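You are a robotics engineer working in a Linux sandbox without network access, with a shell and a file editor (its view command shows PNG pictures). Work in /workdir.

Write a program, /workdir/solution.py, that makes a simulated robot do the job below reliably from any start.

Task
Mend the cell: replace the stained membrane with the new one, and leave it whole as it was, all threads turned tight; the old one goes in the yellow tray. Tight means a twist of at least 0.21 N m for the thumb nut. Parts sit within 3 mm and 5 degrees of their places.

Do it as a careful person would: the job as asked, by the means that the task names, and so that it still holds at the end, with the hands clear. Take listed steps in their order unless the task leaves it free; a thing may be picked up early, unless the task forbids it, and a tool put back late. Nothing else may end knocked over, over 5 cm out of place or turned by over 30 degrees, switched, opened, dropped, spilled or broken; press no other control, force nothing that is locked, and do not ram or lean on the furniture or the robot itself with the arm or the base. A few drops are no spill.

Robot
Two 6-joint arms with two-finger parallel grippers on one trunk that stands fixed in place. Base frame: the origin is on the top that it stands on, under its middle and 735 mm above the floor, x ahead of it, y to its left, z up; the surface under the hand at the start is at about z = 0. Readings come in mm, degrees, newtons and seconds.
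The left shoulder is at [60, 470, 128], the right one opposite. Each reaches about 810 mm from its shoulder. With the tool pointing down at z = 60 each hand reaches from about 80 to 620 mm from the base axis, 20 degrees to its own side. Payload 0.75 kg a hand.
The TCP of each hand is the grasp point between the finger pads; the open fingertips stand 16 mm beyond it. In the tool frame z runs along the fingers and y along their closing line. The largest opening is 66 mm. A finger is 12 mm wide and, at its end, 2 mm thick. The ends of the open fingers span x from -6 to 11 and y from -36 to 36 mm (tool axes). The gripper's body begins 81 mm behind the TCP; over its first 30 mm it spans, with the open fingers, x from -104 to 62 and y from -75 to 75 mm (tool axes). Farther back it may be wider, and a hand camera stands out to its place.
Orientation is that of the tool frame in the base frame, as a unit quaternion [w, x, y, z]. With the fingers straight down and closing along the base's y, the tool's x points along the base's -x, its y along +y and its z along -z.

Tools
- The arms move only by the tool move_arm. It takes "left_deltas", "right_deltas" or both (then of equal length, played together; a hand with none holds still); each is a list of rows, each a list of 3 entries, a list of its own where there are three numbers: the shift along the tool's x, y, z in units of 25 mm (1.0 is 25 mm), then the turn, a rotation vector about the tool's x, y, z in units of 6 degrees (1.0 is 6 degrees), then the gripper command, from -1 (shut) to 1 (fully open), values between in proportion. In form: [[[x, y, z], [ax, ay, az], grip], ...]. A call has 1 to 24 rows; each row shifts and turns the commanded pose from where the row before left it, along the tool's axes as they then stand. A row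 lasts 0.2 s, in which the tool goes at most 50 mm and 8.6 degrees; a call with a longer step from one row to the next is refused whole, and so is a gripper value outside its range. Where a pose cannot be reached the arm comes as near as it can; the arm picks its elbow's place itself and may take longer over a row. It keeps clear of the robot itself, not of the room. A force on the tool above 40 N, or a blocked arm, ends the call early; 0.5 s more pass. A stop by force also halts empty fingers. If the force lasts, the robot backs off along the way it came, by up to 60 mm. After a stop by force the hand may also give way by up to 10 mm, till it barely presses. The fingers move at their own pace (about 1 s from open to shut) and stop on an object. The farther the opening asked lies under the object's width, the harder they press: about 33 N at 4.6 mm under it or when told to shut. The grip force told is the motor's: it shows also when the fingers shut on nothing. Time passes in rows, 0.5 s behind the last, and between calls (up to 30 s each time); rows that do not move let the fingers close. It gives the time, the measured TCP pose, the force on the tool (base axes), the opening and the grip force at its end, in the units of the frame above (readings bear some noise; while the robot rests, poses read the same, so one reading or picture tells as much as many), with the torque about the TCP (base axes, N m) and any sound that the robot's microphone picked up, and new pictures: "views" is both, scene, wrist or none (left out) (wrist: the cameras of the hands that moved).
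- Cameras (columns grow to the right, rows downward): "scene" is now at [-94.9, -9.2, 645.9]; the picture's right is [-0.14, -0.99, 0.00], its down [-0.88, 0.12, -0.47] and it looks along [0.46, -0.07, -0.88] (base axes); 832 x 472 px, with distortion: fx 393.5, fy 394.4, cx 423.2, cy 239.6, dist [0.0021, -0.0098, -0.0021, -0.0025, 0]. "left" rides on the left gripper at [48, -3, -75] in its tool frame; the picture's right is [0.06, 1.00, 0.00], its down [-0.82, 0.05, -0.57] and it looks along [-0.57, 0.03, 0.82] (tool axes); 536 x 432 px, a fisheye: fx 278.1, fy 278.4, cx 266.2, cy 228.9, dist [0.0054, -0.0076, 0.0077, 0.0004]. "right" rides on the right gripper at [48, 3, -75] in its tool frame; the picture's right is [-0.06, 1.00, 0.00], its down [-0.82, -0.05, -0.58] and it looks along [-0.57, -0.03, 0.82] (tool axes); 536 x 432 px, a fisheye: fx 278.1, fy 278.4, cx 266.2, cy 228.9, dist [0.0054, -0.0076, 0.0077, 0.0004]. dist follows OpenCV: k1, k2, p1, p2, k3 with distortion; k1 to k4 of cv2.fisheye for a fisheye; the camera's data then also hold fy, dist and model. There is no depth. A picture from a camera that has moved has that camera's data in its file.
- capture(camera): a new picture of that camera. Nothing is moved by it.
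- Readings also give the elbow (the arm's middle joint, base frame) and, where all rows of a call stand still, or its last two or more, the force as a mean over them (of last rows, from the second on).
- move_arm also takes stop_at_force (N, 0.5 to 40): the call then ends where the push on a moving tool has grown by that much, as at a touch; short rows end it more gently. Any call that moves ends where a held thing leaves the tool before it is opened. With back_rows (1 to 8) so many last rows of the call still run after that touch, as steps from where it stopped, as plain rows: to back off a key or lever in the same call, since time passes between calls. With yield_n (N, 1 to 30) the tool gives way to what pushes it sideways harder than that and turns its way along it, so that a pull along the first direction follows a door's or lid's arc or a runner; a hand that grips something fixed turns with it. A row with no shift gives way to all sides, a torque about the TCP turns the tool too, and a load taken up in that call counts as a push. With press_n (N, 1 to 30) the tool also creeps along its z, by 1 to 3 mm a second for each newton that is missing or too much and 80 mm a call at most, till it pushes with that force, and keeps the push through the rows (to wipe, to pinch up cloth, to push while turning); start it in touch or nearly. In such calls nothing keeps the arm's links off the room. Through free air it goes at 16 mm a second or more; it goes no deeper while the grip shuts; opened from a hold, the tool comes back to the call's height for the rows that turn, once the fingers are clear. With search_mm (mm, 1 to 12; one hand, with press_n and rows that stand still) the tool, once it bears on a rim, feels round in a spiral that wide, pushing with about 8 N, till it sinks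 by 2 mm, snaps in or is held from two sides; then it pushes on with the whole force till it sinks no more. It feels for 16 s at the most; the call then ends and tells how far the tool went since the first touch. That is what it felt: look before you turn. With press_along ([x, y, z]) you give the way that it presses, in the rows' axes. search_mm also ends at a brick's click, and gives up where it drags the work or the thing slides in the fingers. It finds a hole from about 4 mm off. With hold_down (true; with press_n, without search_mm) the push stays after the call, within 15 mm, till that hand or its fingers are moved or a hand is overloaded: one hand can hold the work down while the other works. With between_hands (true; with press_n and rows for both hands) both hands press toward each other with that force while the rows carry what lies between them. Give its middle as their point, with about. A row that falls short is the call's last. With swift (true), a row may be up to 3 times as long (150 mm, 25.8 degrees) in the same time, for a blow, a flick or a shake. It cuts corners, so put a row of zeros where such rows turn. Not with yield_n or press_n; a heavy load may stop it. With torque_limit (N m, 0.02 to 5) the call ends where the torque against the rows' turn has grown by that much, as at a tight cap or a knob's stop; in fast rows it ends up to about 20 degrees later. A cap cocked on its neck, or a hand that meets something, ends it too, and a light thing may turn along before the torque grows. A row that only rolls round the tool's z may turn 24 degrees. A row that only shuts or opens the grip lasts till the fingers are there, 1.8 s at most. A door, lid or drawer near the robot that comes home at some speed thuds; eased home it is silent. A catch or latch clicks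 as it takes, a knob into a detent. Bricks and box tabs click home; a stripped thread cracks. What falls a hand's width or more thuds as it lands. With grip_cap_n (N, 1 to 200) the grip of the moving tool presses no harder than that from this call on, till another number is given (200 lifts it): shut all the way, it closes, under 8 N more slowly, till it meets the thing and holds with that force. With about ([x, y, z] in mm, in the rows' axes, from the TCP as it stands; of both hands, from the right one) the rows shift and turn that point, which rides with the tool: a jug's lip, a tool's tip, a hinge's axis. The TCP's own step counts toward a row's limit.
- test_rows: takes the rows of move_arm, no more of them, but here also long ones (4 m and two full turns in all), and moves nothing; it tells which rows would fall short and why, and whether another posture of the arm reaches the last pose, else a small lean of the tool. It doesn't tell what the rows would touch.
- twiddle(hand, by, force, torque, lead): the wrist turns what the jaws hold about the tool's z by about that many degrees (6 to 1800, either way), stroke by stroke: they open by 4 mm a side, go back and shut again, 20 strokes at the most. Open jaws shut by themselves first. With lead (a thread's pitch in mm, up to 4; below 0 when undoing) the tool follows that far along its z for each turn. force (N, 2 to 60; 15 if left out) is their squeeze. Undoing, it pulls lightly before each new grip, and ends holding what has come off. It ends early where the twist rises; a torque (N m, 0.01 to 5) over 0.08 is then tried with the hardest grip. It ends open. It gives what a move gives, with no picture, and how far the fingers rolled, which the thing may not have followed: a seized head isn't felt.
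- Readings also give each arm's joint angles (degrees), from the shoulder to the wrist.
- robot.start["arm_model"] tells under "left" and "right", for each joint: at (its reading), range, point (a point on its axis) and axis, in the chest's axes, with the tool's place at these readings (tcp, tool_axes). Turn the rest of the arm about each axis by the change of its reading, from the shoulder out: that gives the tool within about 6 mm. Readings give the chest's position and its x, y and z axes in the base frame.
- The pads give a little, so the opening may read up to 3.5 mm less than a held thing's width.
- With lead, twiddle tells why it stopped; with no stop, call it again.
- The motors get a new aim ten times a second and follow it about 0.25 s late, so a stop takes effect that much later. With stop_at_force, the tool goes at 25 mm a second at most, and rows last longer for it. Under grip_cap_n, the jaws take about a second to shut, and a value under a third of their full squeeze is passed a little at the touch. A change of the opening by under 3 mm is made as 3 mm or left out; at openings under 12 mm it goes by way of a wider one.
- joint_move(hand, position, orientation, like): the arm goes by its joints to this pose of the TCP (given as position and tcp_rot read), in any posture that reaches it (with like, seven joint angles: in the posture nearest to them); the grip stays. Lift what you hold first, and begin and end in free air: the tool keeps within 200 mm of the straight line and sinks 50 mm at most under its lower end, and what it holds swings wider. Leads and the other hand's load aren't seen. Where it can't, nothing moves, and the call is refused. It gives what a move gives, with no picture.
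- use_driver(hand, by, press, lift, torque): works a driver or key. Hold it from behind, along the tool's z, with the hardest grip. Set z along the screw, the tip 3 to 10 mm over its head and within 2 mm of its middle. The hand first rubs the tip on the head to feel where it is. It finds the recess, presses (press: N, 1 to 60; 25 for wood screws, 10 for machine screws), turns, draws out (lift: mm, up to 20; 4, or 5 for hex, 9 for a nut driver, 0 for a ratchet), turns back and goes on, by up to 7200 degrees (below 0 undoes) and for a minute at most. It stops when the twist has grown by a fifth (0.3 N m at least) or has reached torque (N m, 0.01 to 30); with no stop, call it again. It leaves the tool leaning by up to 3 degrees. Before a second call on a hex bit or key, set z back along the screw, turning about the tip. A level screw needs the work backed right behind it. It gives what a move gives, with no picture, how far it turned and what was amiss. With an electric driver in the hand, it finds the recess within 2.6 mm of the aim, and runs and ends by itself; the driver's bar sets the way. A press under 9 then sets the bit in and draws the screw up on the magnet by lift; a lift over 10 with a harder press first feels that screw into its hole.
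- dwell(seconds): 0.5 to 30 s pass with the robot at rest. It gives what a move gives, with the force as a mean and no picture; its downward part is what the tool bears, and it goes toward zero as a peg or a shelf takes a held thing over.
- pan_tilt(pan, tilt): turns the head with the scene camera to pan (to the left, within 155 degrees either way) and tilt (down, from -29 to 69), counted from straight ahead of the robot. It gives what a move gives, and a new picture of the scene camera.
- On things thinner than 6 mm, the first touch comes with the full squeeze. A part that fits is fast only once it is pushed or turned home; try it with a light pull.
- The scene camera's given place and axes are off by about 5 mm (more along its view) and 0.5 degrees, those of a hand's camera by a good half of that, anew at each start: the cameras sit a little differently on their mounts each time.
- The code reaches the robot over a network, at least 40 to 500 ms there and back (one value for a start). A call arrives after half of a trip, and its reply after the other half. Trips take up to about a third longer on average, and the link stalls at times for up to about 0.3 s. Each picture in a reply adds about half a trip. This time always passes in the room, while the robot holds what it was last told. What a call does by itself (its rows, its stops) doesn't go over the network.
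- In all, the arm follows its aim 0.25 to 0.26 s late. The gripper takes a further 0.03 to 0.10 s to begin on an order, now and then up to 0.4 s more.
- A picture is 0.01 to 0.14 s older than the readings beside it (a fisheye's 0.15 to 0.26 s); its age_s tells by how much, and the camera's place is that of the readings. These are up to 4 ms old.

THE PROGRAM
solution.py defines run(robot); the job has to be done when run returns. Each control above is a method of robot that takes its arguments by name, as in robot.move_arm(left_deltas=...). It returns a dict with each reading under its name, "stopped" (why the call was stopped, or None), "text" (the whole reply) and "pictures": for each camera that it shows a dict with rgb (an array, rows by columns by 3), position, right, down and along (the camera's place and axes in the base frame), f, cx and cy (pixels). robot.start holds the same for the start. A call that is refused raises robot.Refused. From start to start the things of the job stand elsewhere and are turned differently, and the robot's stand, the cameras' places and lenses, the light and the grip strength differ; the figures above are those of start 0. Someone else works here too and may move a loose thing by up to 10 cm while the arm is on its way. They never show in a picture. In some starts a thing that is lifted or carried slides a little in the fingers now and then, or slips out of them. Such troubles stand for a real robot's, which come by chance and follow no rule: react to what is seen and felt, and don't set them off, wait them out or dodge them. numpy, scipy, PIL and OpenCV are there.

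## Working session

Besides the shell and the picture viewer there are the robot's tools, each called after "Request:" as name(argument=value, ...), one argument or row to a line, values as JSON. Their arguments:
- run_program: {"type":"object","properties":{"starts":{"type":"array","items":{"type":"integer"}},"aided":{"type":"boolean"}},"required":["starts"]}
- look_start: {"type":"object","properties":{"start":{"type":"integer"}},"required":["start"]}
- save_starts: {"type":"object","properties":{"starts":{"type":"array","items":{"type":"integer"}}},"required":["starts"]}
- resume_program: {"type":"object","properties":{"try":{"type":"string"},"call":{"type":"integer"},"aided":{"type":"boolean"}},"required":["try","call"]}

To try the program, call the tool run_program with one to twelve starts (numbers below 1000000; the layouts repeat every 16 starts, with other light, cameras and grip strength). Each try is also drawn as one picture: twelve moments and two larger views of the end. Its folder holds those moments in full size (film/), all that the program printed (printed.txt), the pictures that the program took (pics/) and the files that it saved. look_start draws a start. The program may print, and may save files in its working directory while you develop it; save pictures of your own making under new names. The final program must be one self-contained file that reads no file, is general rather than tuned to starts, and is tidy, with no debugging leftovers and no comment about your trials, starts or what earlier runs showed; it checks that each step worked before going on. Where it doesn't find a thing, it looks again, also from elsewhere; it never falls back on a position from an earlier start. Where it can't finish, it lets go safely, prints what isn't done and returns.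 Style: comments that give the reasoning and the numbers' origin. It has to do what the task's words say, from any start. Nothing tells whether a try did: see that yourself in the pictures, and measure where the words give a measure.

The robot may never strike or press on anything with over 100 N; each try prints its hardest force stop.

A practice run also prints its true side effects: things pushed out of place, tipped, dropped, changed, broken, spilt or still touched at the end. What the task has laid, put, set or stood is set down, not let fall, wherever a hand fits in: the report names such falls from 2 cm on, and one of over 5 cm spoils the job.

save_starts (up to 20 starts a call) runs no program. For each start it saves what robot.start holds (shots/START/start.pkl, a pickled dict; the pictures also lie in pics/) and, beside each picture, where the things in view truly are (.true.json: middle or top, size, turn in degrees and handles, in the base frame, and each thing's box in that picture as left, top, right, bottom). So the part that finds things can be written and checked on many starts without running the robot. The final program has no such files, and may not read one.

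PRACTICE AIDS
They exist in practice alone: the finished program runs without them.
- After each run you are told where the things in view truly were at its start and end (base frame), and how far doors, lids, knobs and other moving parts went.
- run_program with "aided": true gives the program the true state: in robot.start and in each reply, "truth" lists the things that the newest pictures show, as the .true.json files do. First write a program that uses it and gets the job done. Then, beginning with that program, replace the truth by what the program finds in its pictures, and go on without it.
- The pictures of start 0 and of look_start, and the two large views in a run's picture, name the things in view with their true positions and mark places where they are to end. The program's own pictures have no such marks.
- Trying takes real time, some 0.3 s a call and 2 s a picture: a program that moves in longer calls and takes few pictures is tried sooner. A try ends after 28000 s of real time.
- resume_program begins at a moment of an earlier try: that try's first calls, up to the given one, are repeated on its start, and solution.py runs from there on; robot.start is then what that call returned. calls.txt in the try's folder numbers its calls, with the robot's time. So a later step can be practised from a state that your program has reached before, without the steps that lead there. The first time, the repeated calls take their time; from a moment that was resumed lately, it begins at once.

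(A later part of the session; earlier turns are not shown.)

```bash
cd /workdir; cat src/30_things.py src/35_table.py
```

```text
# ---------------------------------------------------------------- the things

# Sizes in mm, as measured in pictures from the hand cameras. A thing's frame lies in the middle of
# its underside, with x along its length.
LENGTH = 132                    # of each plate
STUD_U = 52                     # the studs, and each plate's holes, from the middle
STUD_TOP = 95.5
LEDGE = 83                      # where a stud's thread ends and its wider shank begins
SEAT = 42                       # the lowest plate lies at this height
NUT_HEAD = 7                    # a nut's knurled head begins this far above its foot
NUT_MIDDLE = 11.5               # the middle of that head
NUT_R = 14.2                    # over the knurl
BOSS_R = 8.5                    # of the boss under the head
GRIP_U = 3                      # a plate held here has its near hole straight under the camera
BLACK = (0.25, 0.25, 0.25)


class Thing:
    """Something to be found by its edges and by its colour (RGB, with the table as 1)."""

    def __init__(self, name, length, width, height, colour):
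        self.name, self.length, self.width, self.height = name, length, width, height
        self.colour = np.array(colour)
        self.shape = Shape()
        self.paint = None       # points on the top that have the colour
        self.marks = []         # (u, radius) of the rings on the top that no chance match has
        self.round = length == width
        self.T = None           # where it was last seen or put
        self.flat = True        # whether it lies flat on something of known height
        self.tip = 0            # a fallen nut's pose is T @ tipped(tip)
        self.squeezed = np.inf  # the opening with which a plate was taken off the cell

    def likeness(self, colours, view=None):
        """From 0 to 1: how like its own these colours are, which may be as they stand in a picture."""
        tones, own = tone_of(view.balanced(colours, self.colour) if view else colours), tone_of(self.colour)
        sigma = 0.06 + 0.25 * np.linalg.norm(own)  # a strong colour varies more with the light than a pale one
        return np.exp(-0.5 * ((tones - own) ** 2).sum(-1) / sigma ** 2)

    def match(self, view, C):
        """From 0 to 1: whether the picture has the thing's colour and marks where C puts them."""
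        uv = view.px(app(C, self.paint))
        ok = view.clear(uv)[0]
        if not ok.any():
            return 0.0
        evidence = [1.0]
        for u, radius in self.marks:
            ring = Shape()
            ring.ring(u, radius, self.height)
            weight = edge_offsets(view, ring, C, 1.0)[3]
            evidence.append(weight.mean() if len(weight) > 4 else 0.5)
        return self.likeness(view.sample(uv), view)[ok].mean() * np.sqrt(min(evidence))

    def hides(self, view, C):
        """The pixels that it covers; a plate's near hole leaves some free."""
        hidden, hole = np.zeros_like(view.blind), np.full_like(view.blind, not self.round)
        for z in (0, self.height / 2, self.height):
            rim = Shape()
            rim.ring(STUD_U, 4.6, z)
            hole &= view.cover(app(C, rim.P), 0)
            hidden |= view.cover(app(C, corners_of(self.length, self.width, z)))
        return hidden & ~hole

    def corners(self):
        return block(self.length, self.width, 0, self.height)


def block(length, width, z0, z1):
    return np.vstack([corners_of(length, width, z) for z in (z0, z1)])


def grid(us, vs, z):
    return np.array([[u, v, z] for u in us for v in vs], float)


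def plate(name, width, height, colour, window=None):
    thing = Thing(name, LENGTH, width, height, colour)
    thing.window, thing.marks = window, [(-STUD_U, 5), (STUD_U, 5)]
    thing.shape.box(LENGTH, width, 0, height)
    for z in (0, height):
        thing.shape.rectangle(LENGTH, width, z)
    for u in (-STUD_U, STUD_U):
        thing.shape.ring(u, 5, height)
    if window:
        thing.shape.rectangle(*window, height)
    thing.paint = grid((-60, -49, 49, 60), (-17, -10, 10, 17), height)
    if not window:
        thing.paint = np.vstack([thing.paint, grid((-30, -10, 10, 30), (-17, 0, 17), height)])
    return thing


def add_nut(shape, u, z):
    shape.ring(u, 4.6, z + 17, 12)  # the bore
    shape.ring(u, NUT_R, z + 16.5, 24)
    shape.ring(u, NUT_R, z + NUT_HEAD, 24)
    shape.cylinder(u, NUT_R, z + NUT_HEAD, z + 16.5)


def nut(name, u):
    thing = Thing(name, 28, 28, 17, BLACK)
    thing.u = u  # its stud's place along the cell
    add_nut(thing.shape, 0, 0)
    thing.shape.ring(0, 4.6, 0, 12)
    thing.shape.ring(0, BOSS_R, 0, 20)
    thing.shape.cylinder(0, BOSS_R, 0, NUT_HEAD)
    thing.paint, thing.marks = grid((-7, 7), (-7, 7), 15), [(0, NUT_R)]
    return thing


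def tipped(degrees):
    """The pose of a nut that rests tipped so far towards x, with the middle of its head over the origin."""
    s, c = np.sin(np.radians(degrees)), np.cos(np.radians(degrees))
    height = max(r * s + z * c for r, z in ((BOSS_R, NUT_MIDDLE), (NUT_R, 5.5), (NUT_R, -5.5)))
    return shift(z=height) @ turn('y', degrees) @ shift(z=-NUT_MIDDLE)


def tray():
    thing = Thing('yellow tray', 190, 110, 28, (0.83, 0.68, 0.21))
    thing.shape.rectangle(189, 109, 28)
    # Just inside its rim and its foot, so that a fit to the wrong edge has some of them on the table.
    walls = Shape()
    walls.rectangle(182, 102, 28, step=30)
    walls.rectangle(178, 98, 2, step=30)
    thing.paint = walls.P
    return thing


def cell_shape(plates, nuts):
    """The cell with these plates on it, from the bottom up, and nuts at these places along it."""
    shape = Shape()
    for length, width, top in ((159, 68.5, 28.3), (205, 23, 5.5)):  # the base, and its tabs for the bolts
        shape.rectangle(length, width, top)
        shape.box(length, width, 0, top)
    shape.box(LENGTH, 44, 0, SEAT)
    if not plates:
        shape.rectangle(LENGTH, 44, SEAT)
        shape.rectangle(76, 32, SEAT)  # the grey support under the membrane
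    z = SEAT
    for thing in plates:
        shape.box(LENGTH, thing.width, z, z + thing.height)
        z += thing.height
        shape.rectangle(LENGTH, thing.width, z)
    if plates and plates[-1].window:
        shape.rectangle(*plates[-1].window, z)
    for u in (-STUD_U, STUD_U):
        if u in nuts:
            add_nut(shape, u, z)
        else:
            shape.ring(u, 3.05, STUD_TOP, 20)  # the flat inside the chamfer
            shape.cylinder(u, 4, max(z, LEDGE), STUD_TOP - 1)
    return shape


def whole_cell(plates):
    """The cell as it stands at first; its two nuts, dark grey to the scene camera, give it away."""
    thing = Thing('cell', 205, 69, SEAT + sum(p.height for p in plates) + 17, (0.35, 0.35, 0.35))
    thing.shape = cell_shape(plates, (-STUD_U, STUD_U))
    thing.paint = grid((-STUD_U - 7, -STUD_U + 7, STUD_U - 7, STUD_U + 7), (-7, 7), thing.height)
    thing.marks = [(-STUD_U, NUT_R), (STUD_U, NUT_R)]
    return thing


def sweep(view, camera, thing, z, centre, reach, count):
    """The likeliest level poses of a thing that lies at height z within reach of centre, best first."""
    pad = int(thing.length / 4 + thing.width / 8) + 3
    x, y = (c + 2.0 * np.arange(-reach // 2 - pad, reach // 2 + pad) for c in centre)
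    img, seen = view.plan(camera, z + thing.height, x, y)
    seen = cv2.erode(seen.astype(np.uint8), np.ones((5, 5))) > 0
    edges = np.where(seen, edge_maps(img, 1), np.float32(0.2))
    colour = np.where(seen, thing.likeness(img, view), 0.4).astype(np.float32)

    def mean(layers, P):
        cells = np.rint(P[:, :2] / 2).astype(int) + pad
        return sum(m[r:r + len(x) - 2 * pad, c:c + len(y) - 2 * pad] for m, (r, c) in zip(layers, cells)) / len(P)

    top = thing.shape.P[:, 2] == thing.height
    best, best_yaw = 0, 0
    for yaw in range(0, 1 if thing.round else 180, 3):
        R = turn('z', yaw)
        D = app(R, thing.shape.D[top])
        score = mean([edges[b] for b in direction_bins(D[:, 1], D[:, 0])], app(R, thing.shape.P[top]))
        score *= mean([colour] * len(thing.paint), app(R, thing.paint))
        best, best_yaw = np.maximum(score, best), np.where(score > best, yaw, best_yaw)
    found = []
    for _ in range(count):
        r, c = np.unravel_index(best.argmax(), best.shape)
        found.append(flat(x[r + pad], y[c + pad], z, best_yaw[r, c]))
        best[max(r - 5, 0):r + 6, max(c - 5, 0):c + 6] = 0
    return found


def spot(view, camera, thing, heights, centre, reach, doubt):
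    """Scores and poses of what looks like the thing, best first; doubt is that of the camera's pose."""
    found = []
    for z in heights:
        for T in sweep(view, camera, thing, z, centre, reach, reach // 20):
            C = inv(camera) @ T
            # To a hand's camera the sweep's grain is many pixels, so that takes a search first.
            seen = fit(view, thing.shape, C, np.diag(doubt ** 2), start=None if view.fisheye else C)
            T = camera @ seen.C
            found.append((seen.quality * thing.match(view, seen.C), T, min(heights, key=lambda h: abs(h - T[2, 3]))))
    return sorted(found, key=lambda f: -f[0])


def how_it_lies(view, camera, nut, T):
    """The likeliest way in which a nut lies at about the level pose T: its score, that pose and its tip."""
    found = []
    for tip in (0, 46, 90, 180):  # upright, on its boss and its rim, on its side, upside down
        lie = tipped(tip)
        J = np.stack([gap(lie, nudge(np.eye(4), e * 1e-5) @ lie) * 1e5 for e in np.eye(6)], 1)
        for yaw in range(0, 360, 45) if tip % 180 else [0]:
            C = inv(camera) @ T @ turn('z', yaw) @ lie
            seen = fit(view, nut.shape, C, J @ np.diag(spread(4, 1.5, 1.5, 15) ** 2) @ J.T)
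            # Edges are counted, not averaged: an upturned nut shows all that an upright one does, and its boss.
            score = (seen.quality - 0.3) * seen.count * nut.match(view, seen.C)
            found.append((score, levelled(camera @ seen.C @ inv(lie), T[2, 3]), tip))
    return max(found, key=lambda f: f[0])


class Table:
    """Where on the table there is room, from pictures of the scene camera."""
    X, Y = np.arange(-40, 470, 2.0), np.arange(-460, 460, 2.0)

    def __init__(self):
        self.strange = np.ones((len(self.X), len(self.Y)), bool)  # neither bare nor a known thing

    def mask(self, outlines):
        mask = np.zeros(self.strange.shape, np.uint8)
        for P in outlines:
            cells = np.rint((P[:, 1::-1] - [self.Y[0], self.X[0]]) / 2).astype(np.int32)
            cv2.fillConvexPoly(mask, cv2.convexHull(cells), 1)
        return mask

    def update(self, view, camera, things, links):
        """Takes in a picture, but for what the links of the arms hide. Both are given by their corners."""
        img, seen = view.plan(camera, 0, self.X, self.Y)
        # Bare table is near white and has no sharp edges; soft shadows darken it by up to a half.
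        tinted = np.linalg.norm(tone_of(view.balanced(img)), axis=-1) > 0.15
        busy = ~seen | tinted | (edge_maps(img, 0).max(0) > 0.7)
        eye = camera[:3, 3]

        def behind(P):
            return eye + (P - eye) * eye[2] / np.maximum(eye[2] - P[:, 2:], 100)

        known = self.mask([np.vstack([P, behind(P)]) for P in things])
        known = cv2.dilate(known, cv2.getStructuringElement(cv2.MORPH_ELLIPSE, (21, 21)))  # and their shadows
        self.strange = np.where(self.mask(map(behind, links)), self.strange, busy & (known == 0))

    def patches(self):
        """All that is strange, and the patches of it that are large enough to be of any height."""
        _, labels, stats, _ = cv2.connectedComponentsWithStats((~self.strange).astype(np.uint8), connectivity=4)
        closed = labels != 1 + stats[1:, cv2.CC_STAT_AREA].argmax()  # a white thing shows only its outline
        strange = cv2.morphologyEx(closed.astype(np.uint8), cv2.MORPH_OPEN, np.ones((3, 3)))
        _, labels, stats, _ = cv2.connectedComponentsWithStats(strange)
        # Under 25 by 25 mm it is a shadow's edge or something flat.
        return strange > 0, (strange > 0) & (stats[labels, cv2.CC_STAT_AREA] > 150)

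    @staticmethod
    def overlap(mask, P):
        """For each place of the origin: how many cells of the mask the outline P would cover."""
        size = int(np.abs(P).max() / 2) + 1
        kernel = np.zeros((2 * size + 1,) * 2, np.float32)
        cv2.fillConvexPoly(kernel, np.rint(P[:, 1::-1] / 2 + size).astype(np.int32), 1)
        return cv2.filter2D(mask.astype(np.float32), -1, kernel, borderType=cv2.BORDER_REPLICATE)

    def touches(self, mask, P):
        return self.overlap(mask, P) > 3

    def in_the_way(self, mask, thing):
        """For each place: the thing's mean overlap with the mask as it goes there in a straight line."""
        covered = self.overlap(mask, app(turn('z', yaw_of(thing.T)), corners_of(thing.length + 4, thing.width + 4, 0)))
        goal = np.float32(np.indices(mask.shape)[::-1])
        start = np.float32((thing.T[1::-1, 3] - [self.Y[0], self.X[0]]) / 2)[:, None, None]
        return np.mean([cv2.remap(covered, *(start + (goal - start) * k / 30), cv2.INTER_LINEAR) for k in range(31)], 0)

    @staticmethod
    def needs(thing, air, leaning=False):
        """Outlines of a thing and of the fingers, which stand 7 mm off it and are 17 mm thick further up."""
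        parts = [(thing.length, thing.width, 0), (24, thing.width + 44, 0)]
        if leaning:  # such a hand is low over this much
            parts.append((170, 70, 55))
        return [corners_of(length + 2 * air, width + 2 * air, 0) + [u, 0, 0] for length, width, u in parts]

    def room(self, thing, arms, near, low, high, kept, fussy=True, leaning=False, dragged=False):
        """The level pose most like near at which these arms can put the thing down and take it up, and its cost.

        low and high are outlines of what the gripper's body clears and does not; kept, of other spots.
        Unless fussy, it takes a spot that is just large enough. A leaning hand leans along the pose's x.
        """
        strange, large = self.patches()
        tall = large | (self.mask(high) > 0)
        taken = tall | (self.mask(low) > 0)
        prices = [(taken, 5, np.inf)] + fussy * [(taken, 16, 60), (strange, 5, 100), (self.mask(kept), 0, 500)]
        X, Y = np.meshgrid(self.X, self.Y, indexing='ij')
        # The gripper's body, with 10 mm of air; leaning, it has to clear the sides of the cell too.
        air, u = (25, 70) if leaning else (10, GRIP_U - 21)
        body = corners_of(104 + 62 + 2 * air, 150 + 2 * air, 0) + [u, 0, 0]
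        # To drag a nut's area through something else makes the way ten times as dear.
        way = np.hypot(X - near[0, 3], Y - near[1, 3]) * (1 + self.in_the_way(taken, thing) / 20 if dragged else 1)
        best, least = None, np.inf
        for extra in (0, 20, -20, 40, -40):
            T = near @ turn('z', extra)
            R = turn('z', yaw_of(T))
            cost = way + 4 * abs(extra)  # counted in mm of way
            for mask, air, price in prices:
                cost[np.any([self.touches(mask, app(R, P)) for P in self.needs(thing, air, leaning)], 0)] += price
            # The arm keeps off the camera's mast; a fallen nut may have to be taken from any side.
            cost[(np.hypot(X, Y) < (140 if leaning else 115)) | (X < 50)] = np.inf
            for arm in arms:
                distance = np.hypot(X - arm.shoulder[0], Y - arm.shoulder[1])
                cost[self.touches(tall, app(R if leaning else turn('z', yaw_of(arm.facing(T))), body))] = np.inf
                cost[(distance > REACH - 15) | (distance < 215)] = np.inf
            if cost.min() < least:
                r, c = np.unravel_index(cost.argmin(), cost.shape)
                best, least = flat(X[r, c], Y[r, c], 0, yaw_of(T)), cost.min()
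        return best, least
```

```bash
cd /workdir; cat src/20_vision.py; cat dev/x7.py dev/build.sh; ls dev
```

```text
# ---------------------------------------------------------------- pictures

class View:
    """A picture with its lens model; T is the camera's pose as read."""

    def __init__(self, pic):
        self.rgb = np.asarray(pic['rgb'])
        self.h, self.w = self.rgb.shape[:2]
        self.T = pose(orthonormal(np.array([pic['right'], pic['down'], pic['along']]).T), pic['position'])
        self.f = np.array([pic['f'], pic.get('fy', pic['f'])])
        self.c = np.array([pic['cx'], pic['cy']])
        self.k = np.r_[pic.get('dist', []), np.zeros(5)]
        self.fisheye = pic.get('model') == 'fisheye'
        self.img = cv2.GaussianBlur(self.rgb.astype(np.float32), (0, 0), 0.7)
        self.blind = np.zeros((self.h, self.w), bool)  # pixels that hide the things looked for
        self.maps = {}

    def _stretch(self, angle):
        k, a = self.k, angle * angle
        return 1 + a * (k[0] + a * (k[1] + a * (k[2] + a * k[3])))

    def px(self, P):
        """Pixels of points in the camera's frame."""
        P, k = np.asarray(P, float), self.k
        if self.fisheye:
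            r = np.hypot(P[..., 0], P[..., 1]) + 1e-9
            angle = np.arctan2(r, P[..., 2])
            return P[..., :2] * (angle * self._stretch(angle) / r)[..., None] * self.f + self.c
        depth = np.maximum(P[..., 2], 1e-3)
        x, y = np.clip(P[..., 0] / depth, -2, 2), np.clip(P[..., 1] / depth, -2, 2)
        r2 = x * x + y * y
        g = 1 + r2 * (k[0] + r2 * (k[1] + r2 * k[4]))
        return np.stack([x * g + 2 * k[2] * x * y + k[3] * (r2 + 2 * x * x),
                         y * g + k[2] * (r2 + 2 * y * y) + 2 * k[3] * x * y], -1) * self.f + self.c

    def sample(self, uv):
        """Colours at subpixel places."""
        m = uv.reshape(len(uv), -1, 2).astype(np.float32)
        out = cv2.remap(self.img, m[..., 0], m[..., 1], cv2.INTER_LINEAR, borderMode=cv2.BORDER_REPLICATE)
        return out.reshape(uv.shape[:-1] + (3,))

    def clear(self, uv):
        """Which places are inside the picture and not hidden; also their row and column."""
        col = np.clip(np.rint(uv[..., 0]), 0, self.w - 1).astype(int)
        row = np.clip(np.rint(uv[..., 1]), 0, self.h - 1).astype(int)
        inside = (col > 1) & (col < self.w - 2) & (row > 1) & (row < self.h - 2)
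        return inside & ~self.blind[row, col], row, col

    def cover(self, P, margin=3):
        """Mask of the outline P (camera frame), grown by margin pixels."""
        t = np.linspace(0, 1, 10, endpoint=False)[:, None, None]
        outline = (P + t * (np.roll(P, -1, 0) - P)).transpose(1, 0, 2).reshape(-1, 3)
        mask = np.zeros((self.h, self.w), np.uint8)
        points = np.rint(self.px(outline)).astype(np.int32)
        cv2.fillPoly(mask, [points], 1)
        cv2.polylines(mask, [points], True, 1, 2 * margin + 1)
        return mask > 0

    def edges(self, slack):
        if slack not in self.maps:
            self.maps[slack] = edge_maps(self.img, slack)
        return self.maps[slack]

    def balanced(self, colours, guess=1.0):
        """Colours freed of the camera's cast; the bare table, which fills most of a picture, is 1.

        An overexposed channel is taken to be as in the guessed colour, but at most a fifth brighter.
        """
        some = self.img[::4, ::4].reshape(-1, 3)
        ratio = colours / np.median(some[some.min(1) >= np.percentile(some.min(1), 65)], 0)
        expected = (ratio / guess).max(-1, keepdims=True) * guess
        return np.where(colours > 248, np.minimum(expected, 1.2 * ratio), ratio)

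    def plan(self, camera, z, x, y):
        """The plane at height z as seen from straight above, rows along x and columns along y (2 mm each)."""
        X, Y = np.meshgrid(np.repeat(x, 2) + np.tile([-0.5, 0.5], len(x)),
                           np.repeat(y, 2) + np.tile([-0.5, 0.5], len(y)), indexing='ij')
        P = app(inv(camera), np.stack([X, Y, np.full_like(X, z)], -1))
        uv = self.px(P)
        seen = self.clear(uv)[0] & (P[..., 2] > 0)
        return cv2.resize(self.sample(uv), (len(y), len(x)), interpolation=cv2.INTER_AREA), seen[::2, ::2]


def tone_of(rgb):
    """Redness, blueness and (counting for less, as shade changes it) lightness of colours; white is 0."""
    r, g, b = np.moveaxis(np.log((np.asarray(rgb) + 0.1) / 1.1), -1, 0)
    return np.stack([r - g, b - g, 0.2 * g], -1)


def edge_maps(img, slack):
    """For 12 directions: how well each pixel lies within slack pixels of such an edge."""
    g = np.log(img + 25)
    gx, gy = cv2.Sobel(g, cv2.CV_32F, 1, 0) / 8, cv2.Sobel(g, cv2.CV_32F, 0, 1) / 8
    xx, xy, yy = (cv2.GaussianBlur((a * b).mean(2), (0, 0), 0.8) for a, b in ((gx, gx), (gx, gy), (gy, gy)))
    energy, angle = np.hypot(xx - yy, 2 * xy), 0.5 * np.arctan2(2 * xy, xx - yy)
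    # Saturates at 2 % a pixel, so that a faint white edge counts like a black one.
    strength = energy / (energy + 0.02 ** 2)
    disc = cv2.getStructuringElement(cv2.MORPH_ELLIPSE, (2 * slack + 1,) * 2)
    maps = []
    for b in range(12):
        c = np.cos(angle - np.float32(b * np.pi / 12))
        for _ in range(4):
            c *= c
        maps.append(cv2.GaussianBlur(cv2.dilate(strength * c, disc), (0, 0), 0.6 * slack + 0.3))
    return np.array(maps)


def direction_bins(across, down):
    """Which of the edge maps belongs to an edge that runs this way in a picture."""
    return np.rint(np.arctan2(down, across) / np.pi * 12 + 6).astype(int) % 12


class Shape:
    """Points along a thing's edges, and the boxes and upright cylinders that hide them."""

    def __init__(self):
        self.P, self.D = np.zeros((0, 3)), np.zeros((0, 3))
        self.boxes, self.cylinders = [], []

    def _add(self, P, D):
        self.P, self.D = np.vstack([self.P, P]), np.vstack([self.D, np.broadcast_to(D, P.shape)])

    def line(self, a, b, step=6.0):
        a, b = np.array(a, float), np.array(b, float)
        length = np.linalg.norm(b - a)
        n = max(1, int(length / step))
        self._add(a + (np.arange(n)[:, None] + 0.5) / n * (b - a), (b - a) / length)

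    def ring(self, u, radius, z, n=14):
        a = np.arange(n) * 2 * np.pi / n
        self._add(np.stack([u + radius * np.cos(a), radius * np.sin(a), z + 0 * a], 1),
                  np.stack([-np.sin(a), np.cos(a), 0 * a], 1))

    def rectangle(self, length, width, z, u=0.0, step=6.0):
        corners = corners_of(length, width, z) + [u, 0, 0]
        for i in range(4):
            self.line(corners[i - 1], corners[i], step)

    def box(self, length, width, z0, z1, u=0.0):
        self.boxes.append(np.array([[u - length / 2, -width / 2, z0], [u + length / 2, width / 2, z1]]))

    def cylinder(self, u, radius, z0, z1):
        self.cylinders.append((np.array([u, 0.0]), radius, z0, z1))

    def visible(self, C):
        """Edge points and their directions that a camera sees; C is the thing's pose in its frame."""
        eye, P, D = inv(C)[:3, 3], [self.P], [self.D]
        for centre, radius, z0, z1 in self.cylinders:  # their flanks depend on the viewpoint
            e = eye[:2] - centre
            if np.hypot(*e) > 2 * radius:
                z = np.arange(z0 + 2, z1 - 1, 4.0)
                for a in np.arctan2(e[1], e[0]) + np.array([-1, 1]) * np.arccos(radius / np.hypot(*e)):
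                    P.append(np.c_[np.tile(centre + radius * np.array([np.cos(a), np.sin(a)]), (len(z), 1)), z])
                    D.append(np.tile([0, 0, 1.0], (len(z), 1)))
        P, D = np.vstack(P), np.vstack(D)
        d = eye - P
        d[np.abs(d) < 1e-9] = 1e-9
        hidden = np.zeros(len(P), bool)
        skin = 0.05  # a solid does not hide its own surface
        for low, high in self.boxes:
            a, b = (low + skin - P) / d, (high - skin - P) / d
            hidden |= np.maximum(np.minimum(a, b).max(1), 0) < np.minimum(np.maximum(a, b).min(1), 1)
        for centre, radius, z0, z1 in self.cylinders:
            a, b = (z0 + skin - P[:, 2]) / d[:, 2], (z1 - skin - P[:, 2]) / d[:, 2]
            t0, t1 = np.maximum(np.minimum(a, b), 0), np.minimum(np.maximum(a, b), 1)
            t = np.clip(((centre - P[:, :2]) * d[:, :2]).sum(1) / (d[:, :2] ** 2).sum(1), t0, np.maximum(t0, t1))
            hidden |= (t0 < t1) & (np.linalg.norm(P[:, :2] + t[:, None] * d[:, :2] - centre, axis=1) < radius - skin)
        return P[~hidden], D[~hidden]


def corners_of(length, width, z):
    return np.array([[a * length / 2, b * width / 2, z] for a, b in ((1, 1), (-1, 1), (-1, -1), (1, -1))])


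def search(view, shape, C, cov, n=3000):
    """Of poses drawn about C, the one whose edges lie best on the picture's; ever finer."""
    rng = np.random.default_rng(0)
    root = np.linalg.cholesky(cov)
    best = [C]
    for slack, scale in ((4, 1.2), (2, 0.3), (1, 0.1)):
        maps, found = view.edges(slack), []
        for B in best:
            P, D = shape.visible(B)
            x = rng.normal(size=(n // len(best), 6)) @ root.T * scale
            x[0] = 0
            Rs, ts = B[:3, :3] @ rot(x[:, 3:]), app(B, x[:, :3])
            ok, row, col = view.clear(view.px(P @ Rs.transpose(0, 2, 1) + ts[:, None]))
            t = view.px(app(B, P + D)) - view.px(app(B, P))
            score = np.where(ok, maps[direction_bins(*t.T), row, col], 0.3).mean(1)
            found += [(score[k], pose(Rs[k], ts[k])) for k in np.argsort(-score)[:6]]
        best = [T for _, T in sorted(found, key=lambda f: -f[0])[:6]]
    return best[0]


def edge_offsets(view, shape, C, sigma):
    """For each visible edge point: its normal, the offset along it to the likeliest edge, a weight."""
    P, D = shape.visible(C)
    uv = view.px(app(C, P))
    t = view.px(app(C, P + D)) - uv
    length = np.linalg.norm(t, axis=1)
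    ok = view.clear(uv)[0] & (length > 0.15)
    P, uv, t = P[ok], uv[ok], t[ok] / length[ok, None]
    normal = np.stack([-t[:, 1], t[:, 0]], 1)
    if not len(P):
        return P, normal, np.zeros(0), np.zeros(0)
    reach = np.ceil(2.5 * sigma + 2)
    s = np.arange(-reach, reach + 0.1, 0.5)
    across = uv[:, None] + s[:, None] * normal[:, None]
    profile = view.sample(across[:, :, None] + np.arange(-2, 3)[:, None] * t[:, None, None]).mean(2)
    g = np.linalg.norm(profile[:, 2:] - profile[:, :-2], axis=2) / np.sqrt(3) * view.clear(across[:, 1:-1])[0]
    before, here, after = g[:, :-2], g[:, 1:-1], g[:, 2:]
    peak = (here >= before) & (here > after) & (before > 0) & (after > 0)
    offset = peak * (s[2:-2] + 0.25 * (before - after) / np.minimum(before - 2 * here + after, -1e-6))
    # Three grey levels a pixel is about where an edge rises out of the grain.
    weight = peak * here ** 2 / (here ** 2 + 3.0 ** 2) * np.exp(-0.5 * (offset / sigma) ** 2)
    pick = np.arange(len(P)), weight.argmax(1)
    return P, normal, offset[pick], weight[pick]


Fit = namedtuple('Fit', 'C cov quality count')


def fit(view, shape, C0, cov, start=None):
    """The pose that lays the shape's edges on the picture's, given the prior C0, cov."""
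    C = search(view, shape, C0, cov) if start is None else start
    prior = np.linalg.inv(cov)
    for sigma in (3, 2, 1.5, 1, 1, 0.8, 0.8):
        P, normal, offset, weight = edge_offsets(view, shape, C, sigma)
        uv = view.px(app(C, P))
        J = np.stack([((view.px(app(nudge(C, e * 1e-4), P)) - uv) * normal).sum(1) * 1e4 for e in np.eye(6)], 1)
        info = J.T @ (J * weight[:, None]) / sigma ** 2 + prior
        C = nudge(C, np.linalg.solve(info, J.T @ (weight * offset) / sigma ** 2 - prior @ gap(C0, C)))
    return Fit(C, np.linalg.inv(info), weight.mean() if len(P) else 0.0, len(P))


# recovery practice: the fingers let the load go at random moments of a carry
DROPS=dict(rng=None,n=0,step=None)
@patch(Arm,'play')
def _(f,s,poses,**k):
    if DROPS['rng'] is None: DROPS['rng']=np.random.default_rng(int(abs(s.robot.start['left_position'][0]*10+s.robot.start['right_position'][1]*1000))+int(np.asarray(s.robot.start['pictures']['scene']['rgb'])[::40,::40].sum()))
    rng=DROPS['rng']
    if s.held is not None and DROPS['n']<globals().get('MOST',3) and DROPS['step']!=STATE.get('k') and len(poses)>2:
        P=np.array([s.command[:3,3]]+[T[:3,3] for T in poses]); d=np.linalg.norm(np.diff(P,axis=0),axis=1)
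        rows=np.nonzero(d>5)[0]
        if d.sum()>25 and np.linalg.norm(P[-1]-P[0])>25 and len(rows) and rng.random()<globals().get('RATE',0.011)*len(rows):
            r=int(rng.choice(rows)); DROPS['n']+=1; DROPS['step']=STATE.get('k')
            r=min(r,21)
            rowsl=[]
            for i,T in enumerate(poses[:r+2]+[poses[:r+2][-1]]):
                g=gap(s.command,T); s.command=T
                if i>=r: s.set_jaws(min(66,s.held.width+12))
                rowsl.append([list(g[:3]/25),list(np.degrees(g[3:])/6),s.grip])
            s.read(s.robot.move_arm(**{s.side+'_deltas':rowsl})); s.command=s.reading
            raise Trouble('LET GO of %s at %s'%(s.held.name,s.held_pose()[:3,3].round()))
    return f(s,poses,**k)
_hil=how_it_lies
def how_it_lies(*a):
    r=_hil(*a); say('    lies %.1f'%r[0],desc(r[1]),r[2],truth_of('thumb nut',r[1])); return r
@patch(_Job,'turn_over')
def _(f,s,arm,thing,S):
    say('  turn_over',thing.tip,desc(thing.T),'to',S[:2,3]); f(s,arm,thing,S)
@patch(_Job,'drag')
def _(f,s,arm,thing):
    a=thing.T[:2,3].round()
    try: f(s,arm,thing)
    finally: print('drag',arm.side,thing.name,thing.tip,a,'->',thing.T[:2,3].round())
@patch(_Job,'shut_on')
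def _(f,s,arm,thing,higher=0):
    if higher: print('regrip',thing.name,higher)
    f(s,arm,thing,higher)
def print(*a):
    say('PRINT',*a); t=' '.join(str(x) for x in a).replace('Trouble while trying to ','').replace(' (the readings are from after the stop)','').replace('; the commanded pose is now the measured one','')
    _print('[%d] s%s %s'%(STATE['calls'],STATE.get('k'),t.split(': ',1)[-1][:90]))
#!/bin/bash
# usage: build.sh [resume ck path or -] [extra files]
cd /workdir; r=${1:--}; shift
{ cat src/*.py dev/dbg.py; if [ "$r" = - ]; then echo "RESUME=None"; else echo "RESUME='$r'"; fi; cat dev/harness.py "$@"; } > solution.py
python3 -c "exec(open('solution.py').read())" && echo built
ba.py
base0.py
build.sh
cal0.pkl
cal15.pkl
cal5.pkl
ck.py
dbg.py
fsets.pkl
harness.py
job_collect.py
kin0.py
lib.py
lint.py
mont.py
rect.py
s1.pkl
s1.py
s2.py
s3.py
s4.py
s5.py
s6.pkl
s6.py
s7.py
short.py
solution_037.py
sub.py
t1.py
t10.py
t11.py
t12.py
t13.py
t14.py
t15.py
t16.py
t17.py
t18.py
t19.py
t2.py
t20.py
t21.py
t22.py
t23.py
t24.py
t25.py
t26.py
t3.py
t30.py
t31.py
t32.py
t33.py
t34.py
t35.py
t36.py
t4.py
t40.py
t41.py
t42.py
t5.py
t6.py
t7.py
t8.py
t9.py
tw.py
vis0.py
x1.py
x2.py
x3.py
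x4.py
x5.py
x6.py
x7.py
```

```bash
cd /workdir; cat dev/dbg.py dev/harness.py; ls runs/041_start1020 | head -50; grep -n "STEP\|PRINT" runs/041_start1020/log.txt | cut -c1-200
```

```text
import pickle
np.set_printoptions(precision=2, suppress=True, linewidth=200)
def draw(view,C,shape,sc=2,img=None,col=(0,255,0)):
    im=cv2.resize(view.rgb,None,fx=sc,fy=sc,interpolation=cv2.INTER_CUBIC) if img is None else img
    P,D=shape.visible(C); U=view.px(app(C,P)); ok=view.clear(U)[0]
    for u,o in zip(U,ok): cv2.circle(im,tuple(int(round(((x+.5)*sc-.5)*16)) for x in u),14,col if o else (255,0,0),-1,cv2.LINE_AA,4)
    return im
def save(name,ims,cols=2):
    h=max(i.shape[0] for i in ims); w=max(i.shape[1] for i in ims)
    W=np.zeros((h*((len(ims)+cols-1)//cols),w*cols,3),np.uint8)
    for k,i in enumerate(ims): W[h*(k//cols):h*(k//cols)+i.shape[0],w*(k%cols):w*(k%cols)+i.shape[1]]=i
    cv2.imwrite(name,W[...,::-1])
def desc(T): return '%s yaw %.2f tilt %s'%(T[:3,3],yaw_of(T),np.degrees(T[:2,2]))
# ======== development harness (not part of the final program)
import os, traceback, time as _time
LOG=[]; STATE=dict(calls=0,t=0.,truth={},n=0)
class Proxy:
    def __init__(s,robot): s.r=robot; s.start=robot.start; s.Refused=robot.Refused
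    def __getattr__(s,name):
        f=getattr(s.r,name)
        def call(**k):
            STATE['calls']+=1
            r=f(**k); STATE['t']=r.get('time_s',STATE['t'])
            if r.get('truth'): STATE['truth']=r['truth']
            if r.get('pictures'): STATE['pic']=list(r['pictures'].values())[0]
            if r.get('stopped'): say('STOPPED',r['stopped'])
            for l in r.get('text','').split('\n'):
                if 'sound' in l.lower() or 'heard' in l.lower() or 'short' in l.lower(): say('TEXT',l[:200])
            return r
        return call
LINES=[]; _print=print
def say(*a): LINES.append(' '.join(['[%d %.0f]'%(STATE['calls'],STATE['t'])]+[str(x) for x in a]))
def print(*a): say('PRINT',*a); _print('[%d %.0f]'%(STATE['calls'],STATE['t']),*a)
def d6(d): return '%s %s'%(np.round(d[:3],1),np.round(np.degrees(d[3:]),1))
def truth_of(name,near):
    c=[t for t in STATE['truth'] if t['name'] in name and 'centre' in t]
    if not c: return ''
    t=min(c,key=lambda t:np.linalg.norm(np.array(t['centre'][:2])-near[:2,3])); return 'true %s z%s yaw %s tilt %s'%(t['centre'][:2],t['foot_top_z'][0],t['yaw'],t['tilt'])
_fit=fit
def fit(view,shape,C0,cov,start=None):
    f=_fit(view,shape,C0,cov,start); STATE['fit']=(f,C0,cov,shape,view); return f
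def keep(tag,arm,ok,**k):
    f,C0,cov,shape,view=STATE['fit']
    LOG.append(dict(tag=tag,call=STATE['calls'],ok=ok,side=arm.side,pic={a:b for a,b in STATE['pic'].items() if a!='rgb'},C=f.C,C0=C0,cov=cov,quality=f.quality,P=shape.visible(f.C)[0].astype(np.float32),
        q=arm.q,where=arm.where(),camera=arm.camera(),mount=arm.mount,opening=arm.opening,hold=arm.hold,truth=[t for t in STATE['truth'] if any(w in t['name'] for w in('membrane','nut','frame','feed','block','clamp','tray'))],**k))
def patch(cls,name):
    def deco(g):
        f=getattr(cls,name); setattr(cls,name,lambda s,*a,**k:g(f,s,*a,**k))
    return deco
@patch(Arm,'read')
def _(f,s,reply):
    f(s,reply); s.reply=reply; s.force=np.array(reply[s.side+'_ft_force'])
@patch(Arm,'look')
def _(f,s,view,shape,T,*a,**k):
    r=f(s,view,shape,T,*a,**k); ft,C0,cov,_,_=STATE['fit']; d=gap(C0,ft.C)
    say('  look','cell' if callable(T) else 'thing','OK' if r is not None else 'FAIL','q %.2f n %d chi %.0f'%(ft.quality,ft.count,d@np.linalg.solve(cov,d)),d6(d),'' if r is None else r[:3,3].round(1))
    keep('cell' if callable(T) else 'thing',s,r is not None); return r
@patch(Arm,'settle')
def _(f,s,T,*a,**k):
    c=STATE['calls']; r=f(s,T,*a,**k); say('  settle',r,STATE['calls']-c,'err',d6(s.error(T)),'trim',d6(s.trim)); return r
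@patch(Arm,'find_mount')
def _(f,s):
    r=f(s); say('  mount',r,'%.2f'%STATE['fit'][0].quality,s.mount[:3,3].round(1)); return r
@patch(Arm,'jaws')
def _(f,s,o):
    r=f(s,o); say('  jaws',o,'->',s.opening,s.reply[s.side+'_finger_force'],'at',s.where()[:3,3].round(1),'F',s.force,'Mz',s.moment[2]); return r
@patch(Arm,'roll')
def _(f,s,d,*a,**k):
    r=f(s,d,*a,**k); say('  roll %.0f -> %.1f'%(d,s.roll_at()),'at',s.where()[:3,3].round(1),'F',s.force,'Mz',s.moment[2],'open',s.opening); return r
@patch(Job,'measure')
def _(f,s,arm,*a,**k):
    H=arm.hold; ok=False
    try: r=f(s,arm,*a,**k); ok=True; return r
    finally:
        ft=STATE['fit'][0]; say('  measure',arm.held.name,'OK' if ok else 'FAIL','q %.2f m %.2f'%(ft.quality,arm.held.match(STATE['fit'][4],ft.C)),d6(gap(H,arm.hold)),'at',arm.held_pose()[:3,3].round(1),truth_of(arm.held.name,arm.held_pose())); keep('held',arm,ok,name=arm.held.name)
_spot=spot
def spot(view,camera,thing,*a,**k):
    r=_spot(view,camera,thing,*a,**k); far=[x[0] for x in r if np.linalg.norm(x[1][:2,3]-r[0][1][:2,3])>25]
    say('  spot',thing.name,'%.2f (%.2f)'%(r[0][0],max(far,default=0)),r[0][1][:3,3].round(1),'yaw %.1f z %g'%(yaw_of(r[0][1]),r[0][2]),truth_of(thing.name,r[0][1])); return r
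@patch(Job,'lower')
def _(f,s,arm,T):
    c=STATE['calls']
    try: return f(s,arm,T)
    finally: say('  lower',STATE['calls']-c,d6(gap(T,arm.held_pose())),'F',arm.force)
@patch(Arm,'play')
def _(f,s,poses,**k):
    r=f(s,poses,**k)
    if STATE.get('verbose') is not None and s.held is not None: say('    play',len(poses),'held',d6(gap(STATE['verbose'],s.where()@s.hold)),'F',s.force,'M',s.moment)
    return r
@patch(Job,'shake_down')
def _(f,s,arm,cell,z,n):
    STATE['verbose']=cell
    try: r=f(s,arm,cell,z,n); say('  shake',z,None if r is None else gap(cell,r)[:2]); return r
    finally: STATE['verbose']=None
@patch(Job,'room')
def _(f,s,*a):
    r=f(s,*a); say('  room',a[0],r[:2,3],round(yaw_of(r))); return r
def checkpoint(job,k):
    r=job.robot; job.robot=None; rep=[a.reply for a in job.arms]
    for a in job.arms: a.robot=None; a.reply=None
    def plain(o,seen):
        if isinstance(o,(Thing,Arm,_Job,Calibration,Chain,Shape,Table)):
            if id(o) not in seen: seen[id(o)]=None; seen[id(o)]=(type(o).__name__,{n:plain(v,seen) for n,v in o.__dict__.items() if n!='troubles'})
            return ('REF',id(o))
        if isinstance(o,(list,tuple)): return type(o)(plain(v,seen) for v in o)
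        if isinstance(o,dict): return {n:plain(v,seen) for n,v in o.items()}
        return o
    seen={}; root=plain(job,seen)
    pickle.dump((root,seen,k,STATE['calls']),open('ck_%s.pkl'%k,'wb'))
    job.robot=r
    for a,x in zip(job.arms,rep): a.robot=r; a.reply=x
def restore(path,robot):
    root,seen,k,calls=pickle.load(open(path,'rb')); objs={i:object.__new__(globals()[v[0]]) for i,v in seen.items()}
    def build(o):
        if isinstance(o,tuple) and len(o)==2 and isinstance(o[0],str) and o[0]=='REF': return objs[o[1]]
        if isinstance(o,(list,tuple)): return type(o)(build(v) for v in o)
        if isinstance(o,dict): return {n:build(v) for n,v in o.items()}
        return o
    for i,v in seen.items(): objs[i].__dict__.update(build(v[1]))
    job=build(root); job.robot=robot; job.troubles=(Trouble,robot.Refused)
    for a in job.arms: a.robot=robot
    STATE['calls']=calls; return job,k
@patch(Job,'recover')
def _(f,s):
    say('RECOVER after',STATE.get('last_tb','')); return f(s)
_run,_Job=run,Job
def run(robot):
    global Job
    robot=Proxy(robot)
    try:
        resume=RESUME and robot.start.get('time_s',1)>0
        if resume:
            job,first=restore('/workdir/runs/'+RESUME,robot)
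            if 'refresh' in globals(): refresh(job)
            if 'experiment' in globals(): return experiment(job)
        else:
            job,first=_Job(robot),0; job.troubles=(Trouble,robot.Refused)
            if 'experiment' in globals(): return experiment(job)
        def wrap_step(k,what,step):
            def g():
                if STATE.get('k')!=k:
                    if k>first or not resume: checkpoint(job,k)
                    say('STEP',k,what)
                STATE['k']=k; step()
            return g
        steps=[(w,wrap_step(k,w,st)) for k,(w,st) in enumerate(job.steps()) if first<=k<globals().get('LAST',99)]
        class Shim:
            def __init__(s,r): pass
            def steps(s): return steps
            def __getattr__(s,n): return getattr(job,n)
        Job=Shim
        try: _run(robot)
        finally: Job=_Job
    except Exception: say('EXC',traceback.format_exc()[-1500:]); _print('EXC',traceback.format_exc()[-400:])
    finally:
        pickle.dump(LOG,open('log.pkl','wb')); open('log.txt','w').write('\n'.join(LINES)+'\n')
@patch(_Job,'lay')
def _(f,s,thing,T):
    f(s,thing,T); say('  lay',thing.name,T[:3,3].round(1),'yaw %.0f tilt %.0f'%(yaw_of(T),tilt_of(T)),'flat',thing.flat,thing.T[2,3].round(1),truth_of(thing.name,T))
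@patch(Arm,'rise')
def _(f,s,mm):
    r=f(s,mm); say('  rise %.1f -> %.1f'%(mm,r)); return r
calls.txt
ck_0.pkl
ck_1.pkl
ck_2.pkl
ck_3.pkl
ck_4.pkl
ck_5.pkl
ck_6.pkl
ck_7.pkl
ck_8.pkl
ck_9.pkl
film
film.png
log.pkl
log.txt
pics
printed.txt
solution.py
1:[0 0] STEP 0 find the cell, the tray and the new membrane
11:[17 39] STEP 1 take off the first thumb nut
63:[75 153] STEP 2 take off the second thumb nut
111:[126 256] PRINT Trouble while trying to take off the second thumb nut: LET GO of second thumb nut at [147.  12. 113.].
127:[142 326] PRINT drag left second thumb nut 0 [228.  22.] -> [146.  10.]
142:[169 378] STEP 3 take off the clamp plate
154:[193 427] STEP 4 take off the cover block
168:[216 474] STEP 5 take off the feed spacer
182:[241 530] STEP 6 take off the seal frame
196:[266 587] STEP 7 lay the stained membrane in the tray
224:[316 683] STEP 8 put on the new membrane
248:[351 766] STEP 9 put on the seal frame
254:[365 800] PRINT Trouble while trying to put on the seal frame: the fingers do not get down beside the seal frame.
262:[381 837] PRINT Trouble while trying to put on the seal frame: the fingers do not get down beside the seal frame.
270:[397 873] PRINT Trouble while trying to put on the seal frame: the fingers do not get down beside the seal frame.
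278:[413 908] PRINT Trouble while trying to put on the seal frame: the fingers do not get down beside the seal frame.
286:[429 944] PRINT Trouble while trying to put on the seal frame: the fingers do not get down beside the seal frame.
294:[445 980] PRINT Trouble while trying to put on the seal frame: the fingers do not get down beside the seal frame.
302:[461 1016] PRINT Trouble while trying to put on the seal frame: the fingers do not get down beside the seal frame.
310:[477 1052] PRINT Trouble while trying to put on the seal frame: the fingers do not get down beside the seal frame.
313:[482 1062] PRINT Not done: put on the seal frame; put on the feed spacer; put on the cover block; put on the clamp plate; screw on the first thumb nut; screw on the second thumb nut; tighten the f
```

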